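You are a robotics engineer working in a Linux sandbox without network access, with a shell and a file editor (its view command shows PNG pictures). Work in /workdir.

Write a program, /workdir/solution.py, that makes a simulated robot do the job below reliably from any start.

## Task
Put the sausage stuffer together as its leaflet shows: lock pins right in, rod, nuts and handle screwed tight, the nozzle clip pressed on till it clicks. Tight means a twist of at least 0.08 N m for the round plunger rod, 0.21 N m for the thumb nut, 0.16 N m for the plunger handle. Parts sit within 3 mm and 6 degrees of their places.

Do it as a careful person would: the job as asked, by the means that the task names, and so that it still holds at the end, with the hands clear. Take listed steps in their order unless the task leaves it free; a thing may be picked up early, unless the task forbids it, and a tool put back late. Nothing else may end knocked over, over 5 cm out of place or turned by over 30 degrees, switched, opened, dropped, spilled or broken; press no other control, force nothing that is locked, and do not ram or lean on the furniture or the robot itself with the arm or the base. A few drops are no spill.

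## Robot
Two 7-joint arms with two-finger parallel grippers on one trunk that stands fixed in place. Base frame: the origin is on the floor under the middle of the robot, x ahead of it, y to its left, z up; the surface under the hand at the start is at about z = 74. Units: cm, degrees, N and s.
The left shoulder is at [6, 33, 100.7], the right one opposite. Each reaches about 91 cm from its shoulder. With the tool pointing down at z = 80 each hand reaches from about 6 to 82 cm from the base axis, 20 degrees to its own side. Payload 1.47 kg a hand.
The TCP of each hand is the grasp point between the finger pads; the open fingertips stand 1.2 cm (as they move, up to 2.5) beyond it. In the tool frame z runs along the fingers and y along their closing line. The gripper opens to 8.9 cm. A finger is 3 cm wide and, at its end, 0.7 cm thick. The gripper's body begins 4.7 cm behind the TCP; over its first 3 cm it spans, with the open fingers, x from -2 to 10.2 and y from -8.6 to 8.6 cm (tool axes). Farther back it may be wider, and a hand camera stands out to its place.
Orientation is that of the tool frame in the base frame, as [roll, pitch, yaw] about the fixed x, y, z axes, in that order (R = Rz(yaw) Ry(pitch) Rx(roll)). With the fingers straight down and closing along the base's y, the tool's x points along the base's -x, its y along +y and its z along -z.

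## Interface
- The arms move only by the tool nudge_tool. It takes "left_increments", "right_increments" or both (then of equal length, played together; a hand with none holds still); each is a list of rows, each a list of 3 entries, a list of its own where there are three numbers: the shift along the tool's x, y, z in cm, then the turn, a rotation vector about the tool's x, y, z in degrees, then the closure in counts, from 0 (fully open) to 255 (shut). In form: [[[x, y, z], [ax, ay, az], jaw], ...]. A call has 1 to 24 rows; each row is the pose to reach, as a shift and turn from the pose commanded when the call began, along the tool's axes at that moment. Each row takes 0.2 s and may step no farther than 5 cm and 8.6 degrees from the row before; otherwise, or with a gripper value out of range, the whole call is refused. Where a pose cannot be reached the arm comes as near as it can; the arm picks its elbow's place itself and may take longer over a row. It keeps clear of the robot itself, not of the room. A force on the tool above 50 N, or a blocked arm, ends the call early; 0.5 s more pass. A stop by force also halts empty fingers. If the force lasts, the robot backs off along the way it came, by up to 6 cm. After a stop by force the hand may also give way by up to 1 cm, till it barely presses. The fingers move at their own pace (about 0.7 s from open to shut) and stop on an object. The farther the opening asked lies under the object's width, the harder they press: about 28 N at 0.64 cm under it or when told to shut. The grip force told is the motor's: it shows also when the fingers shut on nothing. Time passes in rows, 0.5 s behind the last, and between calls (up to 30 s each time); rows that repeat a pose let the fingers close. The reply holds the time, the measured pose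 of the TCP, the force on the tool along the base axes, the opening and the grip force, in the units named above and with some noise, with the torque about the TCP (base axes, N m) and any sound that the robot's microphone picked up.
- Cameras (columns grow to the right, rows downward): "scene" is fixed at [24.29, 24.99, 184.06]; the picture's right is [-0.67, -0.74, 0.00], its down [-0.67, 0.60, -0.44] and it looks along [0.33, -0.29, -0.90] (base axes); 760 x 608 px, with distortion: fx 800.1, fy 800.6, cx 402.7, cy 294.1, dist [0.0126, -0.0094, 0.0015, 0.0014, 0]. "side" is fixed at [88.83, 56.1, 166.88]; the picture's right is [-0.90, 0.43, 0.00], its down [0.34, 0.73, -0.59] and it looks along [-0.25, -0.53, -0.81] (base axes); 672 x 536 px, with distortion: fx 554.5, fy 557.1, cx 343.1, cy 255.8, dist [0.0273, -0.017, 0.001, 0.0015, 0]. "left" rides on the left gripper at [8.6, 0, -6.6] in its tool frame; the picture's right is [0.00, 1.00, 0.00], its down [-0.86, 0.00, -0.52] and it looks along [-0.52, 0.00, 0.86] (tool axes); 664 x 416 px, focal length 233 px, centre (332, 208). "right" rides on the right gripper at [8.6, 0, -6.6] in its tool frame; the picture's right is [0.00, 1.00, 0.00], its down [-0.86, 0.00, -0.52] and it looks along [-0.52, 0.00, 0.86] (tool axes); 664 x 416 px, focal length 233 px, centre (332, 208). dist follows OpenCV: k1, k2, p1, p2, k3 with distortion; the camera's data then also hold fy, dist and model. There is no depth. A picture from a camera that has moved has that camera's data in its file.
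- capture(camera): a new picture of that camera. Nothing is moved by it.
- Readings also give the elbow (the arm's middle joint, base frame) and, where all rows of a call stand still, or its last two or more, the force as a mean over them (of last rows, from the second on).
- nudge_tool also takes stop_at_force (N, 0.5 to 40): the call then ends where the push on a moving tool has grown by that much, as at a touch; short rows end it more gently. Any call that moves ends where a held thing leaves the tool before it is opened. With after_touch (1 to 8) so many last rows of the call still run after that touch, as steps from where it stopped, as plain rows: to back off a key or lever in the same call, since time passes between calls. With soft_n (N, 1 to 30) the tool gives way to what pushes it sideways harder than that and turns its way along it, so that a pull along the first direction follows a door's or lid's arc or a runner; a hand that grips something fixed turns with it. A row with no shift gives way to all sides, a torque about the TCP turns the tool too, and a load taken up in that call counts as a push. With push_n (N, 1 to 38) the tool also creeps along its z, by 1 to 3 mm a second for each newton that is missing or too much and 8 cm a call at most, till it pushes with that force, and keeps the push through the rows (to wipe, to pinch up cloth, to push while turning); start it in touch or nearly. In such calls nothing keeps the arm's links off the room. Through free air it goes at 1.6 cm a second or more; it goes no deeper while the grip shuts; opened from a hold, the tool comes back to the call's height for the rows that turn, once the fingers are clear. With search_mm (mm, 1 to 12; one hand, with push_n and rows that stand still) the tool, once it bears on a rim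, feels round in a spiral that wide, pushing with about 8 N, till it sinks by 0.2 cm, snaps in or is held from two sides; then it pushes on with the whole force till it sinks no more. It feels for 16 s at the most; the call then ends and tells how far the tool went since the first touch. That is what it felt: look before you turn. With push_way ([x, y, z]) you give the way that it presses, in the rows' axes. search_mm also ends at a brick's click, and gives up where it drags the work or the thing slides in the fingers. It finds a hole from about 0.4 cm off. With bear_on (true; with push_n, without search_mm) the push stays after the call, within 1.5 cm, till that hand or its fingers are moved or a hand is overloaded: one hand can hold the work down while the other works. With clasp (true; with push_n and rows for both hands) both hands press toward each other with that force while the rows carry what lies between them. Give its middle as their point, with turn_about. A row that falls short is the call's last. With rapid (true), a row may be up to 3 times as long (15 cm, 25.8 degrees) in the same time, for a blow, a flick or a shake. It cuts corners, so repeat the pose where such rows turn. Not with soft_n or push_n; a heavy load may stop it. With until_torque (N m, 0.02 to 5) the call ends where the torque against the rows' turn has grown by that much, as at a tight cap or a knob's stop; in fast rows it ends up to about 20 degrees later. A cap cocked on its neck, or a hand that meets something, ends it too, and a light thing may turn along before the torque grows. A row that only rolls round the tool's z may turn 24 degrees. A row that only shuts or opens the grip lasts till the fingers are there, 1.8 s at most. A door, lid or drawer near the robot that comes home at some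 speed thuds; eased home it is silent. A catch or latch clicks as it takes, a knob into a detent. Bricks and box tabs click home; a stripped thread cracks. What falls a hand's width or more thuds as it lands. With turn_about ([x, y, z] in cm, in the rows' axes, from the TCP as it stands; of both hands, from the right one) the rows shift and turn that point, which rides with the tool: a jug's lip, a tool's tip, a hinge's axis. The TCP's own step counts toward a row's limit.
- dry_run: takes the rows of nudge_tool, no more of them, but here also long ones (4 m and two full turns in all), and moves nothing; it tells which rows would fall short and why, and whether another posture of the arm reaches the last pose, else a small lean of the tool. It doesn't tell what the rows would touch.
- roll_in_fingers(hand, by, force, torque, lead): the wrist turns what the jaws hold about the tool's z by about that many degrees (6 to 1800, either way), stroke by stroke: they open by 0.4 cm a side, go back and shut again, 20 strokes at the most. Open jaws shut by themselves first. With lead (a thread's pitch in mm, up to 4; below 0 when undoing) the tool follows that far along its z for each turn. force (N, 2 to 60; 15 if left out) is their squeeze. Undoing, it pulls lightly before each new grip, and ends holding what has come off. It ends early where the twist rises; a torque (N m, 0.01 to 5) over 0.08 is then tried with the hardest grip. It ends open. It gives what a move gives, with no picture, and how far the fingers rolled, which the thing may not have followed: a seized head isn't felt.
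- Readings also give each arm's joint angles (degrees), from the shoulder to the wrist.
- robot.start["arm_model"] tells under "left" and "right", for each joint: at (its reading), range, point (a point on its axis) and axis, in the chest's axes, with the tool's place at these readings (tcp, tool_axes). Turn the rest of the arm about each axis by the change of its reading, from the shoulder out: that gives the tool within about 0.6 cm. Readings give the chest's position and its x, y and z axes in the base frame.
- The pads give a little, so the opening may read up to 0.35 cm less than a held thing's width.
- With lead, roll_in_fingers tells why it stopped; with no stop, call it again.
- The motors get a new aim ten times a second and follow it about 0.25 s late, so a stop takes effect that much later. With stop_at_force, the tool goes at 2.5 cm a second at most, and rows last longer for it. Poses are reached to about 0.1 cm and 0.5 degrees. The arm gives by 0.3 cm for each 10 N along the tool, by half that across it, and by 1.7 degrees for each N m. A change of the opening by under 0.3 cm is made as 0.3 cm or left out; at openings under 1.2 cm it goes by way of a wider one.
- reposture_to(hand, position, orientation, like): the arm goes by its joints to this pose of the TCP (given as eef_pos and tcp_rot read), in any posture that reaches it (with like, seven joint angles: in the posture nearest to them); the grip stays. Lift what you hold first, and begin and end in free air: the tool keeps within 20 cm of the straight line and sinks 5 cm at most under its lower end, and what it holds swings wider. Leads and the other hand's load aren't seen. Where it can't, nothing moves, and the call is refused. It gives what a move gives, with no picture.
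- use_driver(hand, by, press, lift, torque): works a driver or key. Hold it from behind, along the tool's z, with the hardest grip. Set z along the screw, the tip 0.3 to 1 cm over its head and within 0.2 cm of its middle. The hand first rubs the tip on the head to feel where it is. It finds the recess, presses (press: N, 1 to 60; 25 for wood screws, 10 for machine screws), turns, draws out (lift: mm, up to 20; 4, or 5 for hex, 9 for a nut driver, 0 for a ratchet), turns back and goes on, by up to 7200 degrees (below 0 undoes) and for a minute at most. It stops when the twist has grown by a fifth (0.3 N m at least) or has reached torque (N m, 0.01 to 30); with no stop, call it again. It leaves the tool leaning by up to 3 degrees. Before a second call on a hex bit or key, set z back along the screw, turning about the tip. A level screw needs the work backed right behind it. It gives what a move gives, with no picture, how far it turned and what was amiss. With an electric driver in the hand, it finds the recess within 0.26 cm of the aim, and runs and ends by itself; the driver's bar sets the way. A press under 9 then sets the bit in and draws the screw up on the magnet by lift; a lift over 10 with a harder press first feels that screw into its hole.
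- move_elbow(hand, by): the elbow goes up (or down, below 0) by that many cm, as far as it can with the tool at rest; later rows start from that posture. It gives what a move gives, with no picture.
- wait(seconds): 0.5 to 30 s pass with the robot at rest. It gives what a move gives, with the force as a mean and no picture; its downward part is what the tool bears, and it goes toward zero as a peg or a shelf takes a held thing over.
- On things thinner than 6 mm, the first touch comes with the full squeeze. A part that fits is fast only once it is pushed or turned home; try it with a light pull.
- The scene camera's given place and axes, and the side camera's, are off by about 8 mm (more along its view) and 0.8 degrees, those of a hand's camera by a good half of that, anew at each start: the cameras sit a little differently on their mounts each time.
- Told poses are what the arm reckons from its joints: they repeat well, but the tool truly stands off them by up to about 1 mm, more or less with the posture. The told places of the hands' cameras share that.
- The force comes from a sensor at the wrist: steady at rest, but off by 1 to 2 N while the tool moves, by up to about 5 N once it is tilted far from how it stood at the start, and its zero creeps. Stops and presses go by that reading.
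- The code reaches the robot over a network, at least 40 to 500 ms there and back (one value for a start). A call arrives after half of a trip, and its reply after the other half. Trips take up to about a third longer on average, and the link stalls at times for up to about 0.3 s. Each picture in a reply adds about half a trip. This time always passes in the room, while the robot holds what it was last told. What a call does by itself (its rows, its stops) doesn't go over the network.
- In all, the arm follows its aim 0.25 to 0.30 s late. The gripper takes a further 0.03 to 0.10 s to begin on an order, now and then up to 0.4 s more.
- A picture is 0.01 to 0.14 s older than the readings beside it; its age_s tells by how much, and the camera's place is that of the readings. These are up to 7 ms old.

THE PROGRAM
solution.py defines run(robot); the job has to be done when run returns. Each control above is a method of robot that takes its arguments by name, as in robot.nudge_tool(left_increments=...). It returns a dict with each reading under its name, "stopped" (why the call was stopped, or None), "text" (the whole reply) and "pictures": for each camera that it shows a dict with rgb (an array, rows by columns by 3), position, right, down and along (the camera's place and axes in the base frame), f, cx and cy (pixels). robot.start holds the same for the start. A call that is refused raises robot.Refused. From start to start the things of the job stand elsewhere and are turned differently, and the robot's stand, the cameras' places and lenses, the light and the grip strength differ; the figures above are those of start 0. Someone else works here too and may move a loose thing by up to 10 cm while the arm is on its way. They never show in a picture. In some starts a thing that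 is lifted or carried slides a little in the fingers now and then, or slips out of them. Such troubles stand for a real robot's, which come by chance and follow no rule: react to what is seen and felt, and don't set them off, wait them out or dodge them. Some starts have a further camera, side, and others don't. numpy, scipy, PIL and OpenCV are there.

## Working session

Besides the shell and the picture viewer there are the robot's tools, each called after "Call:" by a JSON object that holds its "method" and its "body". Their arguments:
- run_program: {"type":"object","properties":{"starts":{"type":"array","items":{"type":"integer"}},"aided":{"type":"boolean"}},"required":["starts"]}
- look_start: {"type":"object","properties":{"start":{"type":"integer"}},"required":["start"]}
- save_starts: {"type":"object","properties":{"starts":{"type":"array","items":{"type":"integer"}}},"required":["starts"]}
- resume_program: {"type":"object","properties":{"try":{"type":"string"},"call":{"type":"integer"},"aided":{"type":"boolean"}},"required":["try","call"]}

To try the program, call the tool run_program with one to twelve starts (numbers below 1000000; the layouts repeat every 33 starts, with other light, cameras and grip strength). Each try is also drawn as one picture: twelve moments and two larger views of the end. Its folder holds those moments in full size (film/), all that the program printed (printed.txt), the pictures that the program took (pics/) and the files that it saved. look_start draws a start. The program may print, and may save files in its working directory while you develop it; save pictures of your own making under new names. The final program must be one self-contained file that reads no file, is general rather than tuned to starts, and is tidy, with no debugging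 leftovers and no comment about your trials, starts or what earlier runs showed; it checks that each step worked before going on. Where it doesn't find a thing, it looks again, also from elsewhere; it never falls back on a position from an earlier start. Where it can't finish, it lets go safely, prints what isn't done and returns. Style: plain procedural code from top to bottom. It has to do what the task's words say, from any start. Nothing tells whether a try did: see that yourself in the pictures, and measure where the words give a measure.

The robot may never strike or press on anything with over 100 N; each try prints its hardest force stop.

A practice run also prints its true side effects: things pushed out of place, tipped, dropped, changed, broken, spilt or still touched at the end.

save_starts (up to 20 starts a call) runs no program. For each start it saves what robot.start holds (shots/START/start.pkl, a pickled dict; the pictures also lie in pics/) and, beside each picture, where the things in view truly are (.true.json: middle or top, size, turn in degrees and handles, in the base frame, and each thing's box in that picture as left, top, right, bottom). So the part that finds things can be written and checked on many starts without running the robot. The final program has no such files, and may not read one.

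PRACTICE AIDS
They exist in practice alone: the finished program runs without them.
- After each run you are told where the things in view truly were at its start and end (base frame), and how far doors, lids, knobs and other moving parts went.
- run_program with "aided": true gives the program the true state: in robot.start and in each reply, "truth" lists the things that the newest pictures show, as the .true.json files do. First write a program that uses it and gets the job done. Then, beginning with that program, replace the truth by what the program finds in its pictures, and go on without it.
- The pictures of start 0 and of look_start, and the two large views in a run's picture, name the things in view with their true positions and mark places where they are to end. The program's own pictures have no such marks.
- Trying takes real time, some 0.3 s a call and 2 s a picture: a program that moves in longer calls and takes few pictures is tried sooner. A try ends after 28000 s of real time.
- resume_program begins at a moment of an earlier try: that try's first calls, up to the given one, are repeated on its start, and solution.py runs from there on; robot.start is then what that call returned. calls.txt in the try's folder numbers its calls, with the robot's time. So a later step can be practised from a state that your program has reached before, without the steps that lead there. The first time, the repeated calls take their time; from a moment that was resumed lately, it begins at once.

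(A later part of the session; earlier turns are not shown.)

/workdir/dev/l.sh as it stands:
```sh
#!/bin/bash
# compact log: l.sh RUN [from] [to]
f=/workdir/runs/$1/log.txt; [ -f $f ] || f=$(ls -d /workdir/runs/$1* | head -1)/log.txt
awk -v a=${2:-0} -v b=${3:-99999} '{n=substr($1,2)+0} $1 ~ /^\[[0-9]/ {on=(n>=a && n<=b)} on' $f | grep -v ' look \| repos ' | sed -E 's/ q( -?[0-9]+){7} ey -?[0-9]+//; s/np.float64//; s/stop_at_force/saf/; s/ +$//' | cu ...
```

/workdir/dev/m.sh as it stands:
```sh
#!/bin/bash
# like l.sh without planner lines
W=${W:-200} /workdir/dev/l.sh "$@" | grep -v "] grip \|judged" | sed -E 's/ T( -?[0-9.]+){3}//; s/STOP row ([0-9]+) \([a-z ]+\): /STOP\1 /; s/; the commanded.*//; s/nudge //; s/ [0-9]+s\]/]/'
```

Call:
{"method": "run_program", "body": {"starts": [36,37,38,39,40,41,42,43,44,45,46,47], "aided": true}}

```text
start 36: the program ran to its end; ended at 1375 s after 805 calls; force stops 0; side effects: none; picture: runs/044_start36/film.png
truly, at the start (base frame, cm): stuffer base middle [69.2, -1.9, 77.7], turned -91.0 degrees; yellow gasket middle [50.0, -19.9, 75.5], turned -110.0 degrees; white piston middle [70.8, -42.8, 76.3], turned 166.0 degrees; blue seal middle [46.1, -30.7, 75.6], turned -110.0 degrees; steel barrel middle [72.6, -22.2, 79.0], turned 3.0 degrees; square post middle [72.0, 27.0, 84.3], turned -88.0 degrees; lock pin middle [51.9, 11.1, 74.8], turned -71.0 degrees; square post middle [72.3, 17.0, 84.3], turned -88.0 degrees; lock pin middle [54.0, 4.6, 74.8], turned -62.0 degrees; red crossbar middle [63.4, -25.6, 74.7], turned -85.0 degrees; white nozzle middle [65.8, 36.4, 76.8], turned -118.0 degrees; thumb nut middle [52.4, -2.8, 74.9], turned 132.0 degrees; thumb nut middle [46.4, -1.4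, 74.9], turned -30.0 degrees; round plunger rod middle [72.2, 22.0, 81.1], turned -88.0 degrees; plunger handle middle [61.8, 21.2, 75.6], turned -85.0 degrees; nozzle clip middle [55.6, 19.4, 74.7], turned -95.0 degrees
truly, at the end (base frame, cm): stuffer base middle [59.7, 0.0, 77.7], turned -90.0 degrees; yellow gasket middle [59.8, 0.0, 80.3], turned -171.0 degrees; white piston middle [59.7, -0.2, 83.7], turned 0.0 degrees; blue seal middle [59.7, -0.2, 82.8], turned -4.0 degrees; steel barrel middle [59.8, -0.1, 85.6], turned 92.0 degrees; square post middle [59.7, 8.2, 85.0], turned -92.0 degrees; lock pin middle [58.9, 8.1, 77.6], turned -88.0 degrees; square post middle [59.8, -8.2, 85.0], turned -92.0 degrees; lock pin middle [59.0, -8.2, 77.6], turned -92.0 degrees; red crossbar middle [59.8, 0.0, 92.7], turned -89.0 degrees; white nozzle middle [50.1, -0.1, 77.6], turned -89.0 degrees; thumb nut middle [59.8, -8.3, 94.3], turned -134.0 degrees; thumb nut middle [59.7, 8.2, 94.3], turned 137.0 degrees; round plunger rod middle [59.7, -0.2, 91.2], turned -46.0 degrees; plunger handle middle [59.7, -0.2, 97.9], turned 91.0 degrees; nozzle clip middle [54.2, -0.1, 79.8], turned 91.0 degrees
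[805] The sausage stuffer is put together.

start 37: the program ran to its end; ended at 1650 s after 762 calls; force stops 0; side effects: none; picture: runs/044_start37/film.png
truly, at the start (base frame, cm): stuffer base middle [69.6, -3.6, 77.7], turned -83.0 degrees; yellow gasket middle [52.4, -22.2, 75.5], turned -85.0 degrees; white piston middle [69.3, -22.3, 76.3], turned 156.0 degrees; blue seal middle [53.3, -33.6, 75.6], turned -85.0 degrees; steel barrel middle [35.2, -10.5, 79.0], turned -4.0 degrees; square post middle [73.5, 25.5, 84.3], turned -90.0 degrees; lock pin middle [52.7, 5.1, 74.8], turned -103.0 degrees; square post middle [73.5, 15.5, 84.3], turned -90.0 degrees; lock pin middle [57.2, 0.9, 74.8], turned -89.0 degrees; red crossbar middle [68.2, -43.9, 74.7], turned 173.0 degrees; white nozzle middle [61.0, 25.4, 76.8], turned -90.0 degrees; thumb nut middle [57.4, -5.4, 74.9], turned 96.0 degrees; thumb nut middle [49.6, -1.7, 74.9], turned 73.0 degrees; round plunger rod middle [73.5, 20.5, 81.1], turned -90.0 degrees; plunger handle middle [63.3, 14.9, 75.1], turned 141.0 degrees; nozzle clip middle [43.8, 28.7, 74.7], turned -164.0 degrees
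truly, at the end (base frame, cm): stuffer base middle [58.8, -2.5, 77.7], turned -88.0 degrees; yellow gasket middle [58.8, -2.5, 80.3], turned -157.0 degrees; white piston middle [58.8, -2.3, 83.7], turned -70.0 degrees; blue seal middle [58.8, -2.4, 82.8], turned 169.0 degrees; steel barrel middle [58.8, -2.5, 85.6], turned -78.0 degrees; square post middle [58.6, 6.6, 87.3], turned -88.0 degrees; lock pin middle [57.7, 5.6, 77.5], turned -88.0 degrees; square post middle [59.1, -10.7, 85.0], turned -88.0 degrees; lock pin middle [58.3, -10.7, 77.6], turned -90.0 degrees; red crossbar middle [42.2, 11.8, 74.7], turned 45.0 degrees; white nozzle middle [61.0, 25.4, 76.8], turned -90.0 degrees; thumb nut middle [41.8, -21.0, 74.9], turned -129.0 degrees; thumb nut middle [45.1, -11.9, 74.9], turned 123.0 degrees; round plunger rod middle [58.8, -2.3, 91.2], turned -94.0 degrees; plunger handle middle [63.3, 14.9, 75.1], turned 141.0 degrees; nozzle clip middle [43.8, 28.7, 74.7], turned -164.0 degrees
[171] Trouble: the seal slipped out of the fingers.
[260] Trouble: the rod has moved.
[263] Trouble: the rod is not where it was.
[460] Trouble: the post 2 has slid in the fingers.
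[567] Trouble: the crossbar did not go in.
[577] Trouble: the crossbar did not go in.
[627] Trouble: the crossbar did not go in.
[637] Trouble: the crossbar did not go in.
[686] Trouble: the crossbar did not go in.
[696] Trouble: the crossbar did not go in.
[747] Trouble: the crossbar did not go in.
[751] Trouble: the crossbar has slid in the fingers.
[762] Not done: crossbar, nut 1, nut 2, handle, nozzle, clip.

start 38: the program ran to its end; ended at 1291 s after 722 calls; force stops 0; side effects: none; picture: runs/044_start38/film.png
truly, at the start (base frame, cm): stuffer base middle [66.2, 8.2, 77.7], turned -92.0 degrees; yellow gasket middle [53.9, -11.3, 75.5], turned -81.0 degrees; white piston middle [73.5, -31.0, 76.3], turned 31.0 degrees; blue seal middle [55.8, -22.7, 75.6], turned -81.0 degrees; steel barrel middle [72.1, -11.7, 79.0], turned -84.0 degrees; square post middle [71.5, 36.4, 84.3], turned -85.0 degrees; lock pin middle [53.0, 14.1, 74.8], turned -95.0 degrees; square post middle [72.4, 26.4, 84.3], turned -85.0 degrees; lock pin middle [53.2, 9.1, 74.8], turned -60.0 degrees; red crossbar middle [36.7, -13.3, 74.7], turned -114.0 degrees; white nozzle middle [59.0, 44.7, 76.8], turned -76.0 degrees; thumb nut middle [46.3, 8.9, 74.9], turned 38.0 degrees; thumb nut middle [51.9, 3.0, 74.9], turned -31.0 degrees; round plunger rod middle [71.9, 31.4, 81.1], turned -85.0 degrees; plunger handle middle [60.2, 30.5, 75.1], turned 51.0 degrees; nozzle clip middle [51.5, 25.5, 74.7], turned 82.0 degrees
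truly, at the end (base frame, cm): stuffer base middle [57.6, 7.4, 77.7], turned -89.0 degrees; yellow gasket middle [57.7, 7.4, 80.3], turned -140.0 degrees; white piston middle [57.8, 7.5, 83.7], turned -158.0 degrees; blue seal middle [57.8, 7.4, 82.8], turned 32.0 degrees; steel barrel middle [57.7, 7.5, 85.6], turned -70.0 degrees; square post middle [57.5, 15.6, 85.0], turned 88.0 degrees; lock pin middle [56.7, 15.6, 77.6], turned -88.0 degrees; square post middle [57.7, -0.8, 85.0], turned -92.0 degrees; lock pin middle [56.9, -0.8, 77.6], turned -92.0 degrees; red crossbar middle [57.7, 7.5, 92.7], turned 91.0 degrees; white nozzle middle [48.0, 7.3, 77.6], turned -88.0 degrees; thumb nut middle [57.5, 15.6, 94.3], turned 146.0 degrees; thumb nut middle [57.7, -0.7, 94.3], turned 143.0 degrees; round plunger rod middle [57.8, 7.5, 91.2], turned -54.0 degrees; plunger handle middle [57.8, 7.5, 97.9], turned -89.0 degrees; nozzle clip middle [52.1, 7.4, 79.8], turned 91.0 degrees
[235] Trouble: the barrel has moved.
[722] The sausage stuffer is put together.

start 39: the program ran to its end; ended at 1362 s after 721 calls; force stops 0; side effects: none; picture: runs/044_start39/film.png
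truly, at the start (base frame, cm): stuffer base middle [68.7, 1.6, 77.7], turned -96.0 degrees; yellow gasket middle [52.9, -19.3, 75.5], turned -76.0 degrees; white piston middle [76.1, -31.9, 76.3], turned 3.0 degrees; blue seal middle [55.6, -30.5, 75.6], turned -76.0 degrees; steel barrel middle [73.2, -16.0, 79.0], turned -90.0 degrees; square post middle [71.2, 28.1, 84.3], turned -87.0 degrees; lock pin middle [49.4, 8.7, 74.8], turned -92.0 degrees; square post middle [71.7, 18.1, 84.3], turned -87.0 degrees; lock pin middle [56.3, -2.2, 74.8], turned -78.0 degrees; red crossbar middle [64.4, -32.4, 74.7], turned -91.0 degrees; white nozzle middle [68.9, 37.5, 76.8], turned -58.0 degrees; thumb nut middle [40.5, 0.1, 74.9], turned -59.0 degrees; thumb nut middle [51.9, -9.6, 74.9], turned -17.0 degrees; round plunger rod middle [71.5, 23.1, 81.1], turned -87.0 degrees; plunger handle middle [61.9, 22.3, 75.1], turned -100.0 degrees; nozzle clip middle [32.8, 15.4, 74.7], turned 125.0 degrees
truly, at the end (base frame, cm): stuffer base middle [59.9, 0.7, 77.7], turned -90.0 degrees; yellow gasket middle [59.9, 0.8, 80.3], turned -165.0 degrees; white piston middle [60.0, 0.9, 83.7], turned -19.0 degrees; blue seal middle [60.0, 0.8, 82.8], turned 128.0 degrees; steel barrel middle [59.9, 0.8, 85.6], turned -45.0 degrees; square post middle [59.8, 8.9, 85.0], turned -92.0 degrees; lock pin middle [59.0, 8.9, 77.6], turned -93.0 degrees; square post middle [59.9, -7.4, 85.0], turned -93.0 degrees; lock pin middle [59.1, -7.4, 77.6], turned -88.0 degrees; red crossbar middle [60.0, 0.8, 92.7], turned 91.0 degrees; white nozzle middle [50.2, 0.6, 77.6], turned -89.0 degrees; thumb nut middle [59.8, 8.9, 94.3], turned 21.0 degrees; thumb nut middle [59.9, -7.4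, 94.3], turned -163.0 degrees; round plunger rod middle [60.0, 0.9, 91.2], turned 68.0 degrees; plunger handle middle [60.0, 0.9, 97.9], turned -89.0 degrees; nozzle clip middle [54.3, 0.7, 79.8], turned 91.0 degrees
[721] The sausage stuffer is put together.

start 40: the program ran to its end; ended at 1340 s after 761 calls; force stops 0; side effects: none; picture: runs/044_start40/film.png
truly, at the start (base frame, cm): stuffer base middle [70.1, 6.1, 77.7], turned -86.0 degrees; yellow gasket middle [49.9, -10.5, 75.5], turned -81.0 degrees; white piston middle [78.2, -32.4, 76.3], turned -155.0 degrees; blue seal middle [51.7, -21.8, 75.6], turned -81.0 degrees; steel barrel middle [73.7, -14.9, 79.0], turned -88.0 degrees; square post middle [73.5, 35.5, 84.3], turned -90.0 degrees; lock pin middle [52.2, 18.2, 74.8], turned -74.0 degrees; square post middle [73.5, 25.5, 84.3], turned -90.0 degrees; lock pin middle [56.8, 12.7, 74.8], turned -80.0 degrees; red crossbar middle [61.1, -28.3, 74.7], turned -90.0 degrees; white nozzle middle [53.7, 44.6, 76.8], turned -108.0 degrees; thumb nut middle [59.2, 3.5, 74.9], turned 108.0 degrees; thumb nut middle [59.1, -6.6, 74.9], turned -33.0 degrees; round plunger rod middle [73.5, 30.5, 81.1], turned -90.0 degrees; plunger handle middle [63.4, 22.8, 75.1], turned -30.0 degrees; nozzle clip middle [61.9, 31.6, 74.7], turned -43.0 degrees
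truly, at the end (base frame, cm): stuffer base middle [60.7, 1.0, 77.7], turned -90.0 degrees; yellow gasket middle [60.8, 0.9, 80.3], turned 145.0 degrees; white piston middle [60.8, 0.9, 83.7], turned -155.0 degrees; blue seal middle [60.9, 0.9, 82.8], turned 39.0 degrees; steel barrel middle [60.8, 1.0, 85.6], turned 1.0 degrees; square post middle [60.7, 9.2, 85.0], turned 88.0 degrees; lock pin middle [59.9, 9.2, 77.6], turned -93.0 degrees; square post middle [60.8, -7.2, 85.0], turned -93.0 degrees; lock pin middle [60.0, -7.2, 77.6], turned -92.0 degrees; red crossbar middle [60.8, 1.0, 92.7], turned 91.0 degrees; white nozzle middle [51.1, 0.8, 77.6], turned -89.0 degrees; thumb nut middle [60.7, 9.2, 94.3], turned -23.0 degrees; thumb nut middle [60.8, -7.2, 94.3], turned -105.0 degrees; round plunger rod middle [60.8, 0.9, 91.2], turned 179.0 degrees; plunger handle middle [60.8, 0.9, 97.9], turned 90.0 degrees; nozzle clip middle [55.2, 1.0, 79.8], turned 91.0 degrees
[761] The sausage stuffer is put together.

start 41: the program ran to its end; ended at 1368 s after 759 calls; force stops 0; side effects: none; picture: runs/044_start41/film.png
truly, at the start (base frame, cm): stuffer base middle [64.7, -1.8, 77.7], turned -88.0 degrees; yellow gasket middle [46.8, -21.9, 75.5], turned -89.0 degrees; white piston middle [77.7, -36.5, 76.3], turned 137.0 degrees; blue seal middle [47.0, -33.4, 75.6], turned -89.0 degrees; steel barrel middle [72.5, -21.4, 79.0], turned -95.0 degrees; square post middle [73.2, 25.0, 84.3], turned -92.0 degrees; lock pin middle [51.5, 10.1, 74.8], turned -97.0 degrees; square post middle [72.9, 15.0, 84.3], turned -92.0 degrees; lock pin middle [50.0, 2.2, 74.8], turned -73.0 degrees; red crossbar middle [62.6, -26.7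, 74.7], turned -93.0 degrees; white nozzle middle [54.0, 35.0, 76.8], turned -125.0 degrees; thumb nut middle [45.6, -4.8, 74.9], turned 36.0 degrees; thumb nut middle [49.8, -12.8, 74.9], turned -94.0 degrees; round plunger rod middle [73.0, 20.0, 81.1], turned -92.0 degrees; plunger handle middle [64.7, 18.5, 75.1], turned -76.0 degrees; nozzle clip middle [40.8, 20.2, 74.7], turned -23.0 degrees
truly, at the end (base frame, cm): stuffer base middle [61.0, -0.9, 77.7], turned -91.0 degrees; yellow gasket middle [61.0, -1.0, 80.3], turned -165.0 degrees; white piston middle [61.0, -1.0, 83.7], turned 102.0 degrees; blue seal middle [61.1, -1.0, 82.8], turned -109.0 degrees; steel barrel middle [61.1, -0.9, 85.6], turned -6.0 degrees; square post middle [61.2, 7.2, 85.0], turned -92.0 degrees; lock pin middle [60.3, 7.2, 77.6], turned -94.0 degrees; square post middle [60.9, -9.1, 85.0], turned -94.0 degrees; lock pin middle [60.1, -9.1, 77.6], turned -91.0 degrees; red crossbar middle [60.9, -1.0, 92.7], turned -91.0 degrees; white nozzle middle [51.4, -0.8, 77.6], turned -91.0 degrees; thumb nut middle [61.2, 7.2, 94.3], turned 78.0 degrees; thumb nut middle [60.9, -9.1, 94.3], turned -122.0 degrees; round plunger rod middle [61.0, -1.0, 91.2], turned -65.0 degrees; plunger handle middle [61.0, -1.0, 97.9], turned -91.0 degrees; nozzle clip middle [55.5, -0.8, 79.8], turned 89.0 degrees
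[277] Trouble: the post 2 slipped out of the fingers.
[759] The sausage stuffer is put together.

start 42: the program ran to its end; ended at 1354 s after 696 calls; force stops 0; side effects: none; picture: runs/044_start42/film.png
truly, at the start (base frame, cm): stuffer base middle [67.9, 9.9, 77.7], turned -93.0 degrees; yellow gasket middle [48.1, -10.5, 75.5], turned -111.0 degrees; white piston middle [65.6, -33.1, 76.3], turned -39.0 degrees; blue seal middle [43.9, -21.2, 75.6], turned -111.0 degrees; steel barrel middle [81.1, -32.5, 79.0], turned -157.0 degrees; square post middle [71.7, 37.2, 84.3], turned -88.0 degrees; lock pin middle [50.5, 18.9, 74.8], turned -112.0 degrees; square post middle [72.1, 27.2, 84.3], turned -88.0 degrees; lock pin middle [55.9, 11.9, 74.8], turned -121.0 degrees; red crossbar middle [69.1, -15.2, 74.7], turned -86.0 degrees; white nozzle middle [57.6, 45.5, 76.8], turned -121.0 degrees; thumb nut middle [45.3, 8.2, 74.9], turned 10.0 degrees; thumb nut middle [56.6, 6.4, 74.9], turned -93.0 degrees; round plunger rod middle [71.9, 32.2, 81.1], turned -88.0 degrees; plunger handle middle [55.0, 27.2, 75.1], turned -138.0 degrees; nozzle clip middle [39.6, 23.9, 74.7], turned -168.0 degrees
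truly, at the end (base frame, cm): stuffer base middle [57.0, 8.8, 77.7], turned -87.0 degrees; yellow gasket middle [57.0, 8.7, 80.3], turned -138.0 degrees; white piston middle [56.9, 8.8, 83.7], turned -153.0 degrees; blue seal middle [57.0, 8.8, 82.8], turned 0.0 degrees; steel barrel middle [57.0, 8.9, 85.6], turned -49.0 degrees; square post middle [56.5, 17.0, 85.0], turned 91.0 degrees; lock pin middle [55.6, 16.9, 77.6], turned -85.0 degrees; square post middle [57.5, 0.6, 85.0], turned -90.0 degrees; lock pin middle [56.6, 0.6, 77.6], turned -86.0 degrees; red crossbar middle [57.0, 8.8, 92.7], turned -87.0 degrees; white nozzle middle [47.3, 8.1, 77.6], turned -85.0 degrees; thumb nut middle [56.5, 17.0, 94.3], turned -103.0 degrees; thumb nut middle [57.5, 0.6, 94.3], turned 80.0 degrees; round plunger rod middle [56.9, 8.8, 91.2], turned -145.0 degrees; plunger handle middle [56.9, 8.8, 97.9], turned -87.0 degrees; nozzle clip middle [51.4, 8.5, 79.8], turned 94.0 degrees
[696] The sausage stuffer is put together.

start 43: the program ran to its end; ended at 1721 s after 864 calls; force stops 0; side effects: none; picture: runs/044_start43/film.png
truly, at the start (base frame, cm): stuffer base middle [67.3, 7.6, 77.7], turned -93.0 degrees; yellow gasket middle [49.5, -15.1, 75.5], turned -74.0 degrees; white piston middle [70.5, -33.7, 76.3], turned -30.0 degrees; blue seal middle [52.6, -26.2, 75.6], turned -74.0 degrees; steel barrel middle [71.9, -12.9, 79.0], turned -172.0 degrees; square post middle [65.9, 33.4, 84.3], turned -77.0 degrees; lock pin middle [55.4, 4.5, 74.8], turned -69.0 degrees; square post middle [68.2, 23.7, 84.3], turned -77.0 degrees; lock pin middle [53.6, 11.0, 74.8], turned -99.0 degrees; red crossbar middle [62.6, -16.0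, 74.7], turned -90.0 degrees; white nozzle middle [63.0, 44.9, 76.8], turned -75.0 degrees; thumb nut middle [43.5, -5.7, 74.9], turned 147.0 degrees; thumb nut middle [45.4, 11.6, 74.9], turned 1.0 degrees; round plunger rod middle [67.1, 28.5, 81.1], turned -77.0 degrees; plunger handle middle [45.0, 32.6, 75.1], turned -172.0 degrees; nozzle clip middle [57.2, 28.4, 74.7], turned 93.0 degrees
truly, at the end (base frame, cm): stuffer base middle [57.0, 7.3, 77.7], turned -90.0 degrees; yellow gasket middle [57.0, 7.3, 80.3], turned -149.0 degrees; white piston middle [56.9, 7.4, 83.7], turned -165.0 degrees; blue seal middle [56.9, 7.3, 82.8], turned -41.0 degrees; steel barrel middle [57.0, 7.4, 85.6], turned -82.0 degrees; square post middle [57.0, 15.6, 85.0], turned 88.0 degrees; lock pin middle [56.2, -0.8, 77.6], turned -88.0 degrees; square post middle [57.0, -0.9, 85.0], turned -93.0 degrees; lock pin middle [56.2, 15.5, 77.6], turned -93.0 degrees; red crossbar middle [56.9, 7.3, 92.7], turned -90.0 degrees; white nozzle middle [47.3, 7.3, 77.6], turned -90.0 degrees; thumb nut middle [57.0, -0.9, 94.3], turned -78.0 degrees; thumb nut middle [57.0, 15.6, 94.3], turned 49.0 degrees; round plunger rod middle [56.9, 7.4, 91.2], turned -74.0 degrees; plunger handle middle [56.9, 7.4, 97.9], turned -90.0 degrees; nozzle clip middle [51.4, 7.4, 79.8], turned 90.0 degrees
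[127] Trouble: the seal has slid in the fingers.
[130] Trouble: the seal has slid in the fingers.
[170] Trouble: the seal slipped out of the fingers.
[243] Trouble: the piston is not where it was.
[284] Trouble: the left arm cannot reach where it should go.
[864] The sausage stuffer is put together.

start 44: the program ran to its end; ended at 1432 s after 771 calls; force stops 0; side effects: none; picture: runs/044_start44/film.png
truly, at the start (base frame, cm): stuffer base middle [66.2, 8.0, 77.7], turned -90.0 degrees; yellow gasket middle [53.1, -13.4, 75.5], turned -96.0 degrees; white piston middle [69.1, -27.0, 76.3], turned 10.0 degrees; blue seal middle [52.0, -24.8, 75.6], turned -96.0 degrees; steel barrel middle [66.4, -11.7, 79.0], turned 118.0 degrees; square post middle [73.5, 35.5, 84.3], turned -90.0 degrees; lock pin middle [51.0, 15.7, 74.8], turned -105.0 degrees; square post middle [73.5, 25.5, 84.3], turned -90.0 degrees; lock pin middle [52.6, 6.8, 74.8], turned -93.0 degrees; red crossbar middle [59.9, -37.3, 74.7], turned 13.0 degrees; white nozzle middle [61.6, 42.2, 76.8], turned -58.0 degrees; thumb nut middle [54.9, 0.8, 74.9], turned 78.0 degrees; thumb nut middle [43.4, -5.1, 74.9], turned -90.0 degrees; round plunger rod middle [73.5, 30.5, 81.1], turned -90.0 degrees; plunger handle middle [59.4, 34.3, 75.1], turned -178.0 degrees; nozzle clip middle [46.6, 22.3, 74.7], turned -5.0 degrees
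truly, at the end (base frame, cm): stuffer base middle [57.4, 6.8, 77.7], turned -84.0 degrees; yellow gasket middle [57.3, 6.8, 80.3], turned 15.0 degrees; white piston middle [57.3, 6.8, 83.7], turned -143.0 degrees; blue seal middle [57.4, 6.9, 82.8], turned -149.0 degrees; steel barrel middle [57.3, 6.8, 85.6], turned -161.0 degrees; square post middle [56.4, 14.9, 85.0], turned 95.0 degrees; lock pin middle [55.6, 14.9, 77.6], turned -85.0 degrees; square post middle [58.3, -1.4, 85.0], turned -86.0 degrees; lock pin middle [57.5, -1.4, 77.6], turned -83.0 degrees; red crossbar middle [57.4, 6.7, 92.7], turned -83.0 degrees; white nozzle middle [47.8, 5.6, 77.6], turned -82.0 degrees; thumb nut middle [56.4, 14.9, 94.3], turned -152.0 degrees; thumb nut middle [58.3, -1.4, 94.3], turned 150.0 degrees; round plunger rod middle [57.3, 6.8, 91.2], turned -77.0 degrees; plunger handle middle [57.3, 6.8, 97.9], turned -83.0 degrees; nozzle clip middle [51.8, 6.1, 79.8], turned 97.0 degrees
[144] Trouble: the seal slipped out of the fingers.
[771] The sausage stuffer is put together.

start 45: the program ran to its end; ended at 1564 s after 776 calls; force stops 0; side effects: none; picture: runs/044_start45/film.png
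truly, at the start (base frame, cm): stuffer base middle [67.9, 8.5, 77.7], turned -87.0 degrees; yellow gasket middle [51.5, -15.6, 75.5], turned -86.0 degrees; white piston middle [77.0, -31.9, 76.3], turned 19.0 degrees; blue seal middle [52.3, -27.0, 75.6], turned -86.0 degrees; steel barrel middle [72.1, -15.5, 79.0], turned -149.0 degrees; square post middle [70.2, 34.3, 84.3], turned -87.0 degrees; lock pin middle [49.2, 17.9, 74.8], turned -61.0 degrees; square post middle [70.7, 24.3, 84.3], turned -87.0 degrees; lock pin middle [49.7, 7.9, 74.8], turned -81.0 degrees; red crossbar middle [62.4, -21.3, 74.7], turned 85.0 degrees; white nozzle middle [58.9, 42.3, 76.8], turned -101.0 degrees; thumb nut middle [56.2, -0.8, 74.9], turned -80.0 degrees; thumb nut middle [40.6, -10.7, 74.9], turned 125.0 degrees; round plunger rod middle [70.5, 29.3, 81.1], turned -87.0 degrees; plunger handle middle [54.3, 33.6, 75.1], turned -4.0 degrees; nozzle clip middle [59.1, 23.3, 74.7], turned 171.0 degrees
truly, at the end (base frame, cm): stuffer base middle [58.0, 5.4, 77.7], turned -89.0 degrees; yellow gasket middle [57.9, 5.4, 80.3], turned -144.0 degrees; white piston middle [58.0, 5.4, 83.7], turned 25.0 degrees; blue seal middle [58.0, 5.4, 82.8], turned -21.0 degrees; steel barrel middle [58.0, 5.4, 85.6], turned -59.0 degrees; square post middle [57.9, 13.5, 85.0], turned 88.0 degrees; lock pin middle [57.0, 13.5, 77.6], turned -93.0 degrees; square post middle [58.1, -2.8, 85.0], turned 88.0 degrees; lock pin middle [57.2, -2.9, 77.6], turned -88.0 degrees; red crossbar middle [58.0, 5.4, 92.7], turned -89.0 degrees; white nozzle middle [48.3, 5.2, 77.6], turned -89.0 degrees; thumb nut middle [57.9, 13.5, 94.3], turned 141.0 degrees; thumb nut middle [58.1, -2.8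, 94.3], turned -4.0 degrees; round plunger rod middle [58.0, 5.4, 91.2], turned -128.0 degrees; plunger handle middle [58.0, 5.4, 97.9], turned -89.0 degrees; nozzle clip middle [52.4, 5.3, 79.8], turned 91.0 degrees
[60] Trouble: the nut 1 slipped out of the fingers.
[136] Trouble: the piston slipped out of the fingers.
[165] Trouble: the piston slipped out of the fingers.
[776] The sausage stuffer is put together.

start 46: the program ran to its end; ended at 1353 s after 642 calls; force stops 0; side effects: none; picture: runs/044_start46/film.png
truly, at the start (base frame, cm): stuffer base middle [66.4, 8.1, 77.7], turned -92.0 degrees; yellow gasket middle [50.3, -8.2, 75.5], turned -116.0 degrees; white piston middle [80.8, -23.1, 76.3], turned 165.0 degrees; blue seal middle [45.3, -18.6, 75.6], turned -116.0 degrees; steel barrel middle [73.2, -10.5, 79.0], turned -98.0 degrees; square post middle [72.8, 34.3, 84.3], turned -99.0 degrees; lock pin middle [49.4, 14.2, 74.8], turned -99.0 degrees; square post middle [71.3, 24.4, 84.3], turned -99.0 degrees; lock pin middle [50.0, 9.9, 74.8], turned -92.0 degrees; red crossbar middle [64.1, -27.6, 74.7], turned 98.0 degrees; white nozzle middle [62.0, 43.4, 76.8], turned -87.0 degrees; thumb nut middle [49.9, 2.5, 74.9], turned 174.0 degrees; thumb nut middle [44.9, 1.5, 74.9], turned 106.0 degrees; round plunger rod middle [72.0, 29.4, 81.1], turned -99.0 degrees; plunger handle middle [60.1, 26.3, 75.1], turned -90.0 degrees; nozzle clip middle [40.5, 16.2, 74.7], turned -41.0 degrees
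truly, at the end (base frame, cm): stuffer base middle [56.5, 10.1, 77.7], turned -90.0 degrees; yellow gasket middle [56.5, 10.1, 80.3], turned -159.0 degrees; white piston middle [56.5, 10.2, 83.7], turned -120.0 degrees; blue seal middle [56.5, 10.2, 82.8], turned 169.0 degrees; steel barrel middle [56.4, 10.2, 85.6], turned -8.0 degrees; square post middle [56.5, 18.3, 85.0], turned 87.0 degrees; lock pin middle [55.7, 18.3, 77.6], turned -93.0 degrees; square post middle [56.4, 1.9, 85.0], turned 87.0 degrees; lock pin middle [55.6, 1.9, 77.6], turned -90.0 degrees; red crossbar middle [56.4, 10.1, 92.7], turned -90.0 degrees; white nozzle middle [62.0, 43.4, 76.8], turned -87.0 degrees; thumb nut middle [56.5, 18.3, 94.3], turned -34.0 degrees; thumb nut middle [56.4, 1.9, 94.3], turned 32.0 degrees; round plunger rod middle [56.5, 10.2, 91.2], turned -158.0 degrees; plunger handle middle [48.1, 30.2, 75.1], turned -179.0 degrees; nozzle clip middle [60.1, 30.0, 74.7], turned -104.0 degrees
[510] Trouble: the nut 2 has moved.
[634] Trouble: the right arm has no clear way.
[634] Trouble: the right arm has no clear way.
[634] Trouble: the right arm has no clear way.
[634] Trouble: the right arm has no clear way.
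[634] Trouble: the right arm has no clear way.
[634] Trouble: the right arm has no clear way.
[634] Trouble: the right arm has no clear way.
[634] Trouble: the right arm has no clear way.
[642] Not done: handle, nozzle, clip.

start 47: the program ran to its end; ended at 1815 s after 899 calls; force stops 0; side effects: none; picture: runs/044_start47/film.png
truly, at the start (base frame, cm): stuffer base middle [71.5, 9.4, 77.7], turned -85.0 degrees; yellow gasket middle [54.3, -12.0, 75.5], turned -100.0 degrees; white piston middle [73.7, -32.3, 76.3], turned -6.0 degrees; blue seal middle [52.2, -23.3, 75.6], turned -100.0 degrees; steel barrel middle [77.7, -15.2, 79.0], turned -68.0 degrees; square post middle [78.5, 35.5, 84.3], turned -90.0 degrees; lock pin middle [58.2, 16.5, 74.8], turned -56.0 degrees; square post middle [78.5, 25.5, 84.3], turned -90.0 degrees; lock pin middle [58.7, 9.1, 74.8], turned -73.0 degrees; red crossbar middle [67.6, -16.2, 74.7], turned -88.0 degrees; white nozzle middle [60.7, 45.0, 76.8], turned -64.0 degrees; thumb nut middle [44.5, 5.5, 74.9], turned -41.0 degrees; thumb nut middle [54.9, -0.4, 74.9], turned -121.0 degrees; round plunger rod middle [78.5, 30.5, 81.1], turned -90.0 degrees; plunger handle middle [69.3, 30.0, 75.1], turned -132.0 degrees; nozzle clip middle [60.9, 36.5, 74.7], turned 72.0 degrees
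truly, at the end (base frame, cm): stuffer base middle [56.9, 7.2, 77.7], turned -92.0 degrees; yellow gasket middle [56.9, 7.3, 80.3], turned -159.0 degrees; white piston middle [57.0, 7.3, 83.7], turned -75.0 degrees; blue seal middle [57.0, 7.3, 82.8], turned -87.0 degrees; steel barrel middle [57.0, 7.2, 85.6], turned 35.0 degrees; square post middle [57.2, 15.5, 85.0], turned -95.0 degrees; lock pin middle [56.4, 15.4, 77.6], turned -95.0 degrees; square post middle [56.6, -0.9, 85.0], turned -95.0 degrees; lock pin middle [55.8, -0.9, 77.6], turned -90.0 degrees; red crossbar middle [56.9, 7.2, 92.7], turned -92.0 degrees; white nozzle middle [47.2, 7.6, 77.6], turned -91.0 degrees; thumb nut middle [57.2, 15.5, 94.3], turned 6.0 degrees; thumb nut middle [56.6, -0.9, 94.3], turned 149.0 degrees; round plunger rod middle [57.0, 7.3, 91.2], turned -24.0 degrees; plunger handle middle [57.0, 7.3, 97.9], turned -93.0 degrees; nozzle clip middle [51.4, 7.5, 79.8], turned 88.0 degrees
[184] Trouble: no hand gets a good grip on the seal.
[209] Trouble: the left arm met something on its way.
[249] Trouble: the piston is not where it was.
[825] Trouble: the clip has moved.
[828] Trouble: the clip has moved.
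[899] The sausage stuffer is put together.
```

```bash
cd /workdir; dev/m.sh 044_start37 436 580 | cut -c1-185 | grep -v "j0 \|repos" | head -130
```

```text
[437] held barrel change -0.01 0.00 -0.00 0.02 0.04 -0.06 share 0.96
[437] machine moved 0.00 0.00 0.00 0.00 0.00 0.00 share 0.00
[438] r 20r j255 {'saf': 5} 58.88 -2.41 92.34 | 179.7 45.4 -73.1 F 0.5 0.1 -2.7 w 8.73 27.5
[439] held barrel change -0.00 -0.00 0.00 0.00 0.04 -0.02 share 0.98
[439] machine moved 0.08 -0.13 -0.10 0.00 -0.00 -0.39 share 0.62
[440] r 1r j255 {'saf': 5} 59.03 -2.61 92.25 | 179.7 45.4 -73.7 F 0.5 0.2 -2.8 w 8.73 27.8
[440] lined up barrel err 0.05 -0.03 3.40 -0.12 -0.27 -0.01 [('steel barrel', [58.7, -2.3, 88.8], -77.0, 0, [83.7, 93.8])]
[441] r 24r j255 {'saf': 4} 59.03 -2.59 89.20 | 179.7 45.4 -73.7 F 0.5 -0.2 -2.5 w 8.73 27.7  STOP23 force as was asked
[441] inserted barrel 0.03 -0.02 0.35 -0.12 -0.27 -0.01
[444] machine moved 0.02 0.07 0.24 -0.00 0.00 0.33 share 0.79
[444] refit barrel 59.06 -2.69 80.88 | -0.2 -0.3 1.9 moved -0.02 -0.09 0.04 share 0.91
[444] CHECKPOINT post 2
[447] l 1r j175  34.04 31.02 104.01 | 180.0 0.0 0.1 F -0.1 -0.3 -0.3 w 2.77 0.1
[450] refit post 2 73.91 15.65 74.98 | 0.0 -0.0 1.7 moved -0.06 -0.39 -0.00 share 0.81
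[450] again post 2 73.91 15.65 74.98 | 0.0 -0.0 1.7 share 1.00 [('square post', [73.5, 25.5, 84.3], -90.0, 0, [74.8, 93.9]), ('square post', [73.5, 15.5, 84.3], -90.0, 0, [74.8, 93.9])]
[451] l 1r j175  72.59 15.58 93.83 | -179.9 14.9 -178.3 F 0.0 -0.5 0.8 w 2.77 0.0
[452] l 8r j175 {'saf': 8} 73.63 15.67 89.96 | -179.9 14.9 -178.3 F 0.1 -0.2 0.5 w 2.77 0.1
[453] l 1r j255  73.62 15.63 89.96 | -179.8 14.9 -178.2 F 0.2 -0.6 0.4 w 1.41 27.8
[454] l 9r j255 {'saf': 12} 73.67 15.65 94.44 | -179.9 14.9 -178.3 F 0.5 -0.5 -2.2 w 1.41 28.3
[455] held post 2 change 0.05 0.01 -0.00 -0.21 1.00 0.34 share 0.53
[455] held post 2 change 0.37 0.01 -0.51 -0.17 0.08 0.13 share 0.51
[460] held post 2 change -0.06 0.00 -0.02 -0.06 -0.09 0.10 share 0.35
[460] held post 2 change -0.12 0.14 0.14 0.30 7.31 0.90 share 0.92
[460] PRINT Trouble: the post 2 has slid in the fingers.
[460] RECOVER (False,) held ['post 2'] lost []
[461] l 1r j255 {'saf': 12} 59.06 -10.78 96.03 | -179.9 16.1 -177.9 F 0.1 -0.2 -1.7 w 1.41 27.3
[463] held post 2 change -0.07 0.01 -0.04 0.04 0.51 -0.07 share 0.87
[463] machine moved -0.25 0.31 -0.13 -0.00 -0.00 0.23 share 0.87
[464] l 2r j255 {'saf': 5} 58.38 -10.68 94.53 | -179.8 23.7 -176.6 F 0.2 -0.4 -1.6 w 1.41 27.8
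[465] held post 2 change -0.01 0.00 -0.01 -0.00 0.03 0.01 share 0.86
[465] machine moved 0.03 -0.01 0.02 -0.00 0.00 -0.01 share 0.86
[466] l 1r j255 {'saf': 5} 58.38 -10.68 94.55 | -179.8 23.7 -176.6 F 0.2 -0.5 -1.6 w 1.41 28.4
[466] lined up post 2 err -0.06 0.02 3.99 0.07 0.14 0.03 [('square post', [73.5, 25.6, 84.3], -90.0, 0, [74.8, 93.9]), ('square post', [58.7, -10.6, 88.9], -86.0, 3, [79.3, 98.5])]
[467] l 24r j255 {'saf': 4} 58.43 -10.70 92.44 | -179.7 23.7 -176.6 F 0.9 -1.0 -1.9 w 1.41 27.6  STOP17 force as was asked
[467] inserted post 2 -0.01 -0.03 1.88 -0.02 0.14 -0.01
[468] l 1r j180  58.37 -10.70 92.53 | -179.7 23.7 -176.6 F 0.1 -0.6 0.7 w 2.63 0.1
[469] l 7r j180  56.36 -10.76 97.10 | -179.7 23.7 -176.7 F 0.3 -0.4 0.8 w 2.63 0.0
[470] machine moved 0.01 -0.01 -0.00 0.00 0.00 0.01 share 0.87
[470] refit post 2 59.07 -10.53 75.65 | -0.1 0.1 3.0 moved -0.05 -0.02 -0.00 share 0.83
[470] CHECKPOINT post 1
[471] l 1r j175  56.39 -10.75 97.08 | -179.7 23.7 -176.7 F 0.3 -0.4 0.8 w 2.63 0.1
[476] refit post 1 73.61 25.50 74.94 | 0.0 0.0 0.6 moved -0.01 0.00 0.00 share 0.81
[476] again post 1 73.61 25.50 74.94 | 0.0 0.0 0.6 share 1.00 [('square post', [73.5, 25.6, 84.3], -90.0, 0, [74.8, 93.9]), ('square post', [59.1, -10.7, 85.0], -88.0, 0, [75.5, 94.6])]
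[477] l 1r j175  73.55 29.20 87.58 | 179.9 45.1 90.4 F -1.0 -0.7 0.2 w 2.63 0.1
[478] l 8r j175 {'saf': 8} 73.60 26.28 84.81 | 179.9 45.1 90.4 F -0.5 -0.4 0.2 w 2.63 0.1
[479] l 1r j255  73.61 26.29 84.73 | 180.0 45.0 90.5 F -1.1 -0.2 0.0 w 1.41 28.0
[480] l 9r j255 {'saf': 12} 73.62 26.29 89.25 | 179.9 45.0 90.4 F -0.8 -1.0 -2.2 w 1.41 27.8
[481] held post 1 change 0.04 0.01 0.01 -0.13 0.24 0.88 share 0.37
[481] held post 1 change 0.05 0.11 1.46 0.43 11.78 0.56 share 0.87
[483] held post 1 change -0.02 0.01 0.00 -0.01 -0.16 0.08 share 0.76
[483] held post 1 change -1.89 -0.00 -1.01 -0.03 -0.28 0.10 share 0.86
[483] machine moved -0.01 -0.28 0.09 0.00 0.00 0.11 share 0.77
[484] l 2r j255 {'saf': 5} 58.29 7.81 90.11 | -179.8 56.6 93.2 F -1.0 -0.6 -2.0 w 1.41 28.2
[485] held post 1 change -0.00 0.00 0.00 -0.00 -0.02 -0.01 share 0.83
[485] machine moved -0.00 0.00 -0.00 0.00 0.00 0.04 share 0.77
[486] l 1r j255 {'saf': 5} 58.30 7.80 90.07 | -179.9 56.6 93.1 F -1.1 -0.6 -2.1 w 1.41 27.7
[486] lined up post 1 err 0.07 -0.03 3.98 -0.01 -0.18 0.03 [('square post', [58.5, 7.0, 90.0], -87.0, 12, [80.5, 99.5]), ('square post', [59.1, -10.7, 85.0], -88.0, 0, [75.5, 94.6])]
[487] l 24r j255 {'saf': 4} 58.28 7.90 88.23 | -179.9 56.7 93.1 F -0.7 -0.6 0.6 w 1.41 28.2  STOP15 force as was asked
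[488] l 2r j255 {'push_n': 8, 'search_mm': 3, 'push_way': [0.8358073613577706, 0.0009582250983985389, 0.549021981804756]} 57.99 8.30 87.61 | 177.2 57.1 90.1 F -0.7 -2.3 5.8
[488] inserted post 1 0.04 0.38 1.55 -0.52 -1.76 -0.54
[489] l 1r j180  57.98 8.28 87.62 | 177.1 57.0 89.9 F -0.6 -0.5 0.4 w 2.63 0.1
[490] l 7r j180  57.72 12.74 89.81 | 177.6 56.6 90.8 F -0.6 -0.5 0.5 w 2.63 0.0
[491] l 1r j180  57.74 12.44 90.37 | 177.3 57.0 90.0 F -0.6 -0.7 0.4 w 2.63 0.1
[492] machine moved -0.01 -0.16 0.01 0.00 0.00 -0.10 share 0.69
[492] refit post 1 58.63 5.48 75.82 | -0.8 -1.3 8.3 moved -0.12 0.12 0.06 share 0.76
[492] CHECKPOINT pin 1
[493] l 1r j156  57.73 12.43 90.37 | 177.3 57.0 90.0 F -0.5 -0.7 0.5 w 3.44 0.0
[495] refit pin 1 44.95 10.50 74.89 | -0.0 0.0 -77.1 moved -0.12 -0.45 0.00 share 0.87
[495] again pin 1 44.95 10.50 74.89 | -0.0 0.0 -77.1 share 0.87 [('lock pin', [45.4, 8.3, 74.8], -166.0, 90, [74.0, 75.6]), ('lock pin', [48.0, 17.7, 74.8], -47.0, 90, [74.0, 75.6])]
[496] l 1r j156  45.49 8.19 80.87 | -179.9 -15.0 102.8 F 0.1 0.1 0.0 w 3.44 0.1
[497] l 8r j156 {'saf': 8} 45.29 9.21 77.00 | -179.9 -15.0 102.8 F 0.0 0.0 -0.2 w 3.44 0.1
[498] l 1r j255  45.28 9.21 77.01 | -179.9 -15.0 102.8 F 0.0 0.1 0.1 w 1.89 28.3
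[499] l 4r j255 {'saf': 12} 45.24 9.24 78.94 | -179.8 -15.0 102.8 F 0.2 0.1 -0.8 w 1.66 27.5
[500] held pin 1 change -0.01 0.00 -0.00 -0.00 0.01 0.01 share 0.25
[500] held pin 1 change -0.09 0.05 0.01 0.02 3.13 -1.23 share 0.63
[503] held pin 1 change 0.00 0.00 0.00 0.00 0.12 -0.18 share 0.62
[503] held pin 1 change -0.02 0.01 0.03 0.00 0.05 -0.06 share 0.63
[503] machine moved 0.12 0.55 -0.25 -0.00 0.00 0.53 share 0.74
[504] l 2r j255 {'saf': 5} 52.68 7.60 78.73 | -119.5 -4.5 171.7 F -0.7 -0.1 -0.7 w 1.66 28.0
[505] held pin 1 change 0.00 0.00 0.00 -0.00 0.01 -0.04 share 0.65
[505] held pin 1 change 0.07 0.00 -0.06 0.00 0.02 -0.03 share 0.64
[505] machine moved -0.04 0.03 -0.00 -0.00 -0.00 0.07 share 0.78
[506] l 1r j255 {'saf': 5} 52.68 7.60 78.72 | -119.5 -4.5 171.7 F -0.6 -0.2 -0.7 w 1.66 28.1
[506] lined up pin 1 err -2.28 0.02 -0.02 0.08 0.09 -0.16 [('lock pin', [54.0, 5.7, 77.6], 106.0, 91, [76.5, 78.6]), ('lock pin', [48.0, 17.7, 74.8], -47.0, 90, [74.0, 75.6])]
[507] l 16r j255 {'saf': 4} 53.53 7.65 78.68 | -119.5 -4.5 171.7 F -1.7 -0.7 -0.8 w 1.66 27.9  STOP10 force as was asked
[508] l 2r j255 {'push_n': 8, 'search_mm': 3, 'push_way': [-0.9803069858123633, 0.022365709416664575, -0.1962090431396276]} 55.93 7.70 78.86 | -118.1 -6.7 169.9 F -2.2 -1.4 -0.2 T -0.02
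[508] inserted pin 1 0.87 -0.19 0.06 -0.83 2.75 1.12
[509] l 1r j189  55.94 7.71 78.87 | -118.1 -6.7 169.9 F -0.9 -0.3 -0.2 w 2.26 0.1
[510] l 7r j189  56.94 11.96 81.26 | -118.1 -6.7 169.9 F -0.9 -0.5 -0.3 w 2.26 0.0
[511] l 1r j189  57.04 12.00 81.14 | -118.1 -6.7 169.9 F -0.9 -0.6 -0.4 w 2.26 0.0
[512] l 1r j255  57.01 12.09 81.15 | -118.1 -6.7 169.9 F -1.0 -0.5 -0.4 w 0.0 22.9
[517] l 19r j255 {'saf': 8} 52.78 5.77 79.19 | 179.9 24.9 -177.6 F -0.9 -0.2 1.4 w 0.0 22.0  STOP19 force as was asked
[518] l 5r j255  49.93 5.57 80.66 | 179.9 24.9 -177.2 F 0.3 -0.2 1.0 w 0.0 22.8
[518] pressed, short 0.13
[518] CHECKPOINT pin 2
[520] r 1r j156  33.99 -26.98 104.00 | -179.7 0.0 0.1 F 0.3 0.0 -0.1 w 3.48 0.0
[524] refit pin 2 46.32 15.99 75.07 | 0.0 0.0 43.4 moved -0.00 -0.11 0.00 share 0.95
[524] again pin 2 46.32 15.99 75.07 | 0.0 0.0 43.4 share 0.95 [('lock pin', [57.7, 5.6, 77.6], -100.0, 93, [76.3, 78.8]), ('lock pin', [48.0, 17.7, 74.8], -47.0, 90, [74.0, 75.6])]
[525] r 1r j156  43.73 13.59 78.81 | 179.8 -60.0 43.5 F 0.1 0.0 0.2 w 3.48 0.1
[526] r 8r j156 {'saf': 8} 46.32 16.00 76.82 | 179.5 -60.2 43.8 F 1.4 0.7 2.2 w 3.48 0.2
[527] r 1r j255  46.26 15.93 76.87 | 179.3 -60.3 43.9 F 0.9 -0.8 4.0 w 1.89 27.4
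[528] r 4r j255 {'saf': 12} 46.26 15.91 78.81 | 179.5 -60.2 43.7 F 0.2 0.0 -1.1 w 1.89 27.4
[529] held pin 2 change -0.03 0.00 -0.01 -0.01 -0.12 -0.01 share 0.83
[534] held pin 2 change 0.00 0.01 -0.00 -0.03 -0.13 0.00 share 0.62
[534] held pin 2 change 0.04 0.01 -0.05 -0.02 -0.24 -0.00 share 0.61
[534] machine moved 0.01 -0.32 0.33 -0.00 0.00 -0.66 share 0.81
[535] r 2r j255 {'saf': 5} 52.31 -10.95 79.79 | -179.8 -60.2 2.0 F 0.0 0.1 -0.7 w 1.89 27.7
[536] held pin 2 change 0.00 0.01 -0.00 -0.04 -0.14 0.03 share 0.64
[536] held pin 2 change 0.04 0.01 -0.05 -0.03 -0.19 0.01 share 0.64
[536] machine moved -0.02 -0.01 0.01 -0.00 0.00 -0.03 share 0.81
[537] r 1r j255 {'saf': 5} 52.29 -10.95 79.76 | -179.8 -60.1 2.1 F -0.3 0.0 -0.3 w 1.89 28.2
[537] lined up pin 2 err -2.25 -0.03 0.00 0.08 0.28 0.12 [('lock pin', [57.7, 5.6, 77.6], -100.0, 93, [76.3, 78.8]), ('lock pin', [54.8, -10.8, 77.7], -88.0, 90, [76.9, 78.5])]
[538] r 16r j255 {'saf': 4} 54.57 -10.84 79.75 | -179.8 -60.1 2.1 F -0.1 0.3 -1.1 w 1.89 28.0
[539] r 6r j255 {'saf': 4} 55.29 -10.79 79.72 | -179.9 -60.1 2.1 F -0.1 -0.6 -0.6 w 1.89 27.8
[539] inserted pin 2 0.75 0.02 -0.04 0.03 0.28 0.03
[540] r 1r j182  55.29 -10.79 79.72 | -179.9 -60.1 2.1 F -0.1 -0.4 0.0 w 2.55 0.1
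[541] r 7r j182  51.00 -10.92 82.21 | -179.8 -60.1 2.0 F 0.0 0.2 0.0 w 2.55 0.0
[542] r 1r j255  51.02 -10.92 82.21 | -179.8 -60.1 2.0 F 0.1 0.2 -0.1 w 0.0 22.9
[547] r 19r j255 {'saf': 8} 53.66 -10.85 79.55 | -179.7 24.8 -177.8 F -1.5 -0.4 0.4 w 0.0 22.9  STOP19 force as was asked
[548] r 5r j255  50.64 -11.05 80.94 | -180.0 25.3 -177.9 F 0.1 0.1 -0.1 w 0.0 22.7
[548] pressed, short -0.06
[548] CHECKPOINT crossbar
[549] r 1r j111  50.66 -11.03 80.94 | -180.0 25.2 -177.9 F 0.1 0.2 -0.1 w 5.0 0.2
[553] refit crossbar 68.41 -43.98 74.34 | -0.0 0.0 82.5 moved 0.00 0.04 0.04 share 0.97
[553] again crossbar 68.41 -43.98 74.34 | -0.0 0.0 82.5 share 0.97 [('red crossbar', [68.2, -43.9, 74.7], 173.0, 0, [74.0, 75.4])]
[554] r 1r j111  67.34 -43.84 81.17 | 179.9 -15.0 -7.8 F 0.5 -0.1 -0.2 w 5.0 0.1
[555] r 8r j111 {'saf': 8} 68.28 -43.92 77.26 | 179.8 -14.9 -7.7 F 0.0 0.0 -0.4 w 5.0 0.0
[556] r 1r j255  68.25 -43.97 77.25 | 179.9 -15.0 -7.5 F 0.2 0.1 -0.1 w 3.18 27.8
[557] r 4r j255 {'saf': 12} 68.28 -43.97 79.26 | 179.8 -14.9 -7.4 F 0.2 -0.2 -2.6 w 3.18 27.6
[558] held crossbar change -0.01 0.01 -0.06 -0.03 0.44 0.28 share 0.88
```

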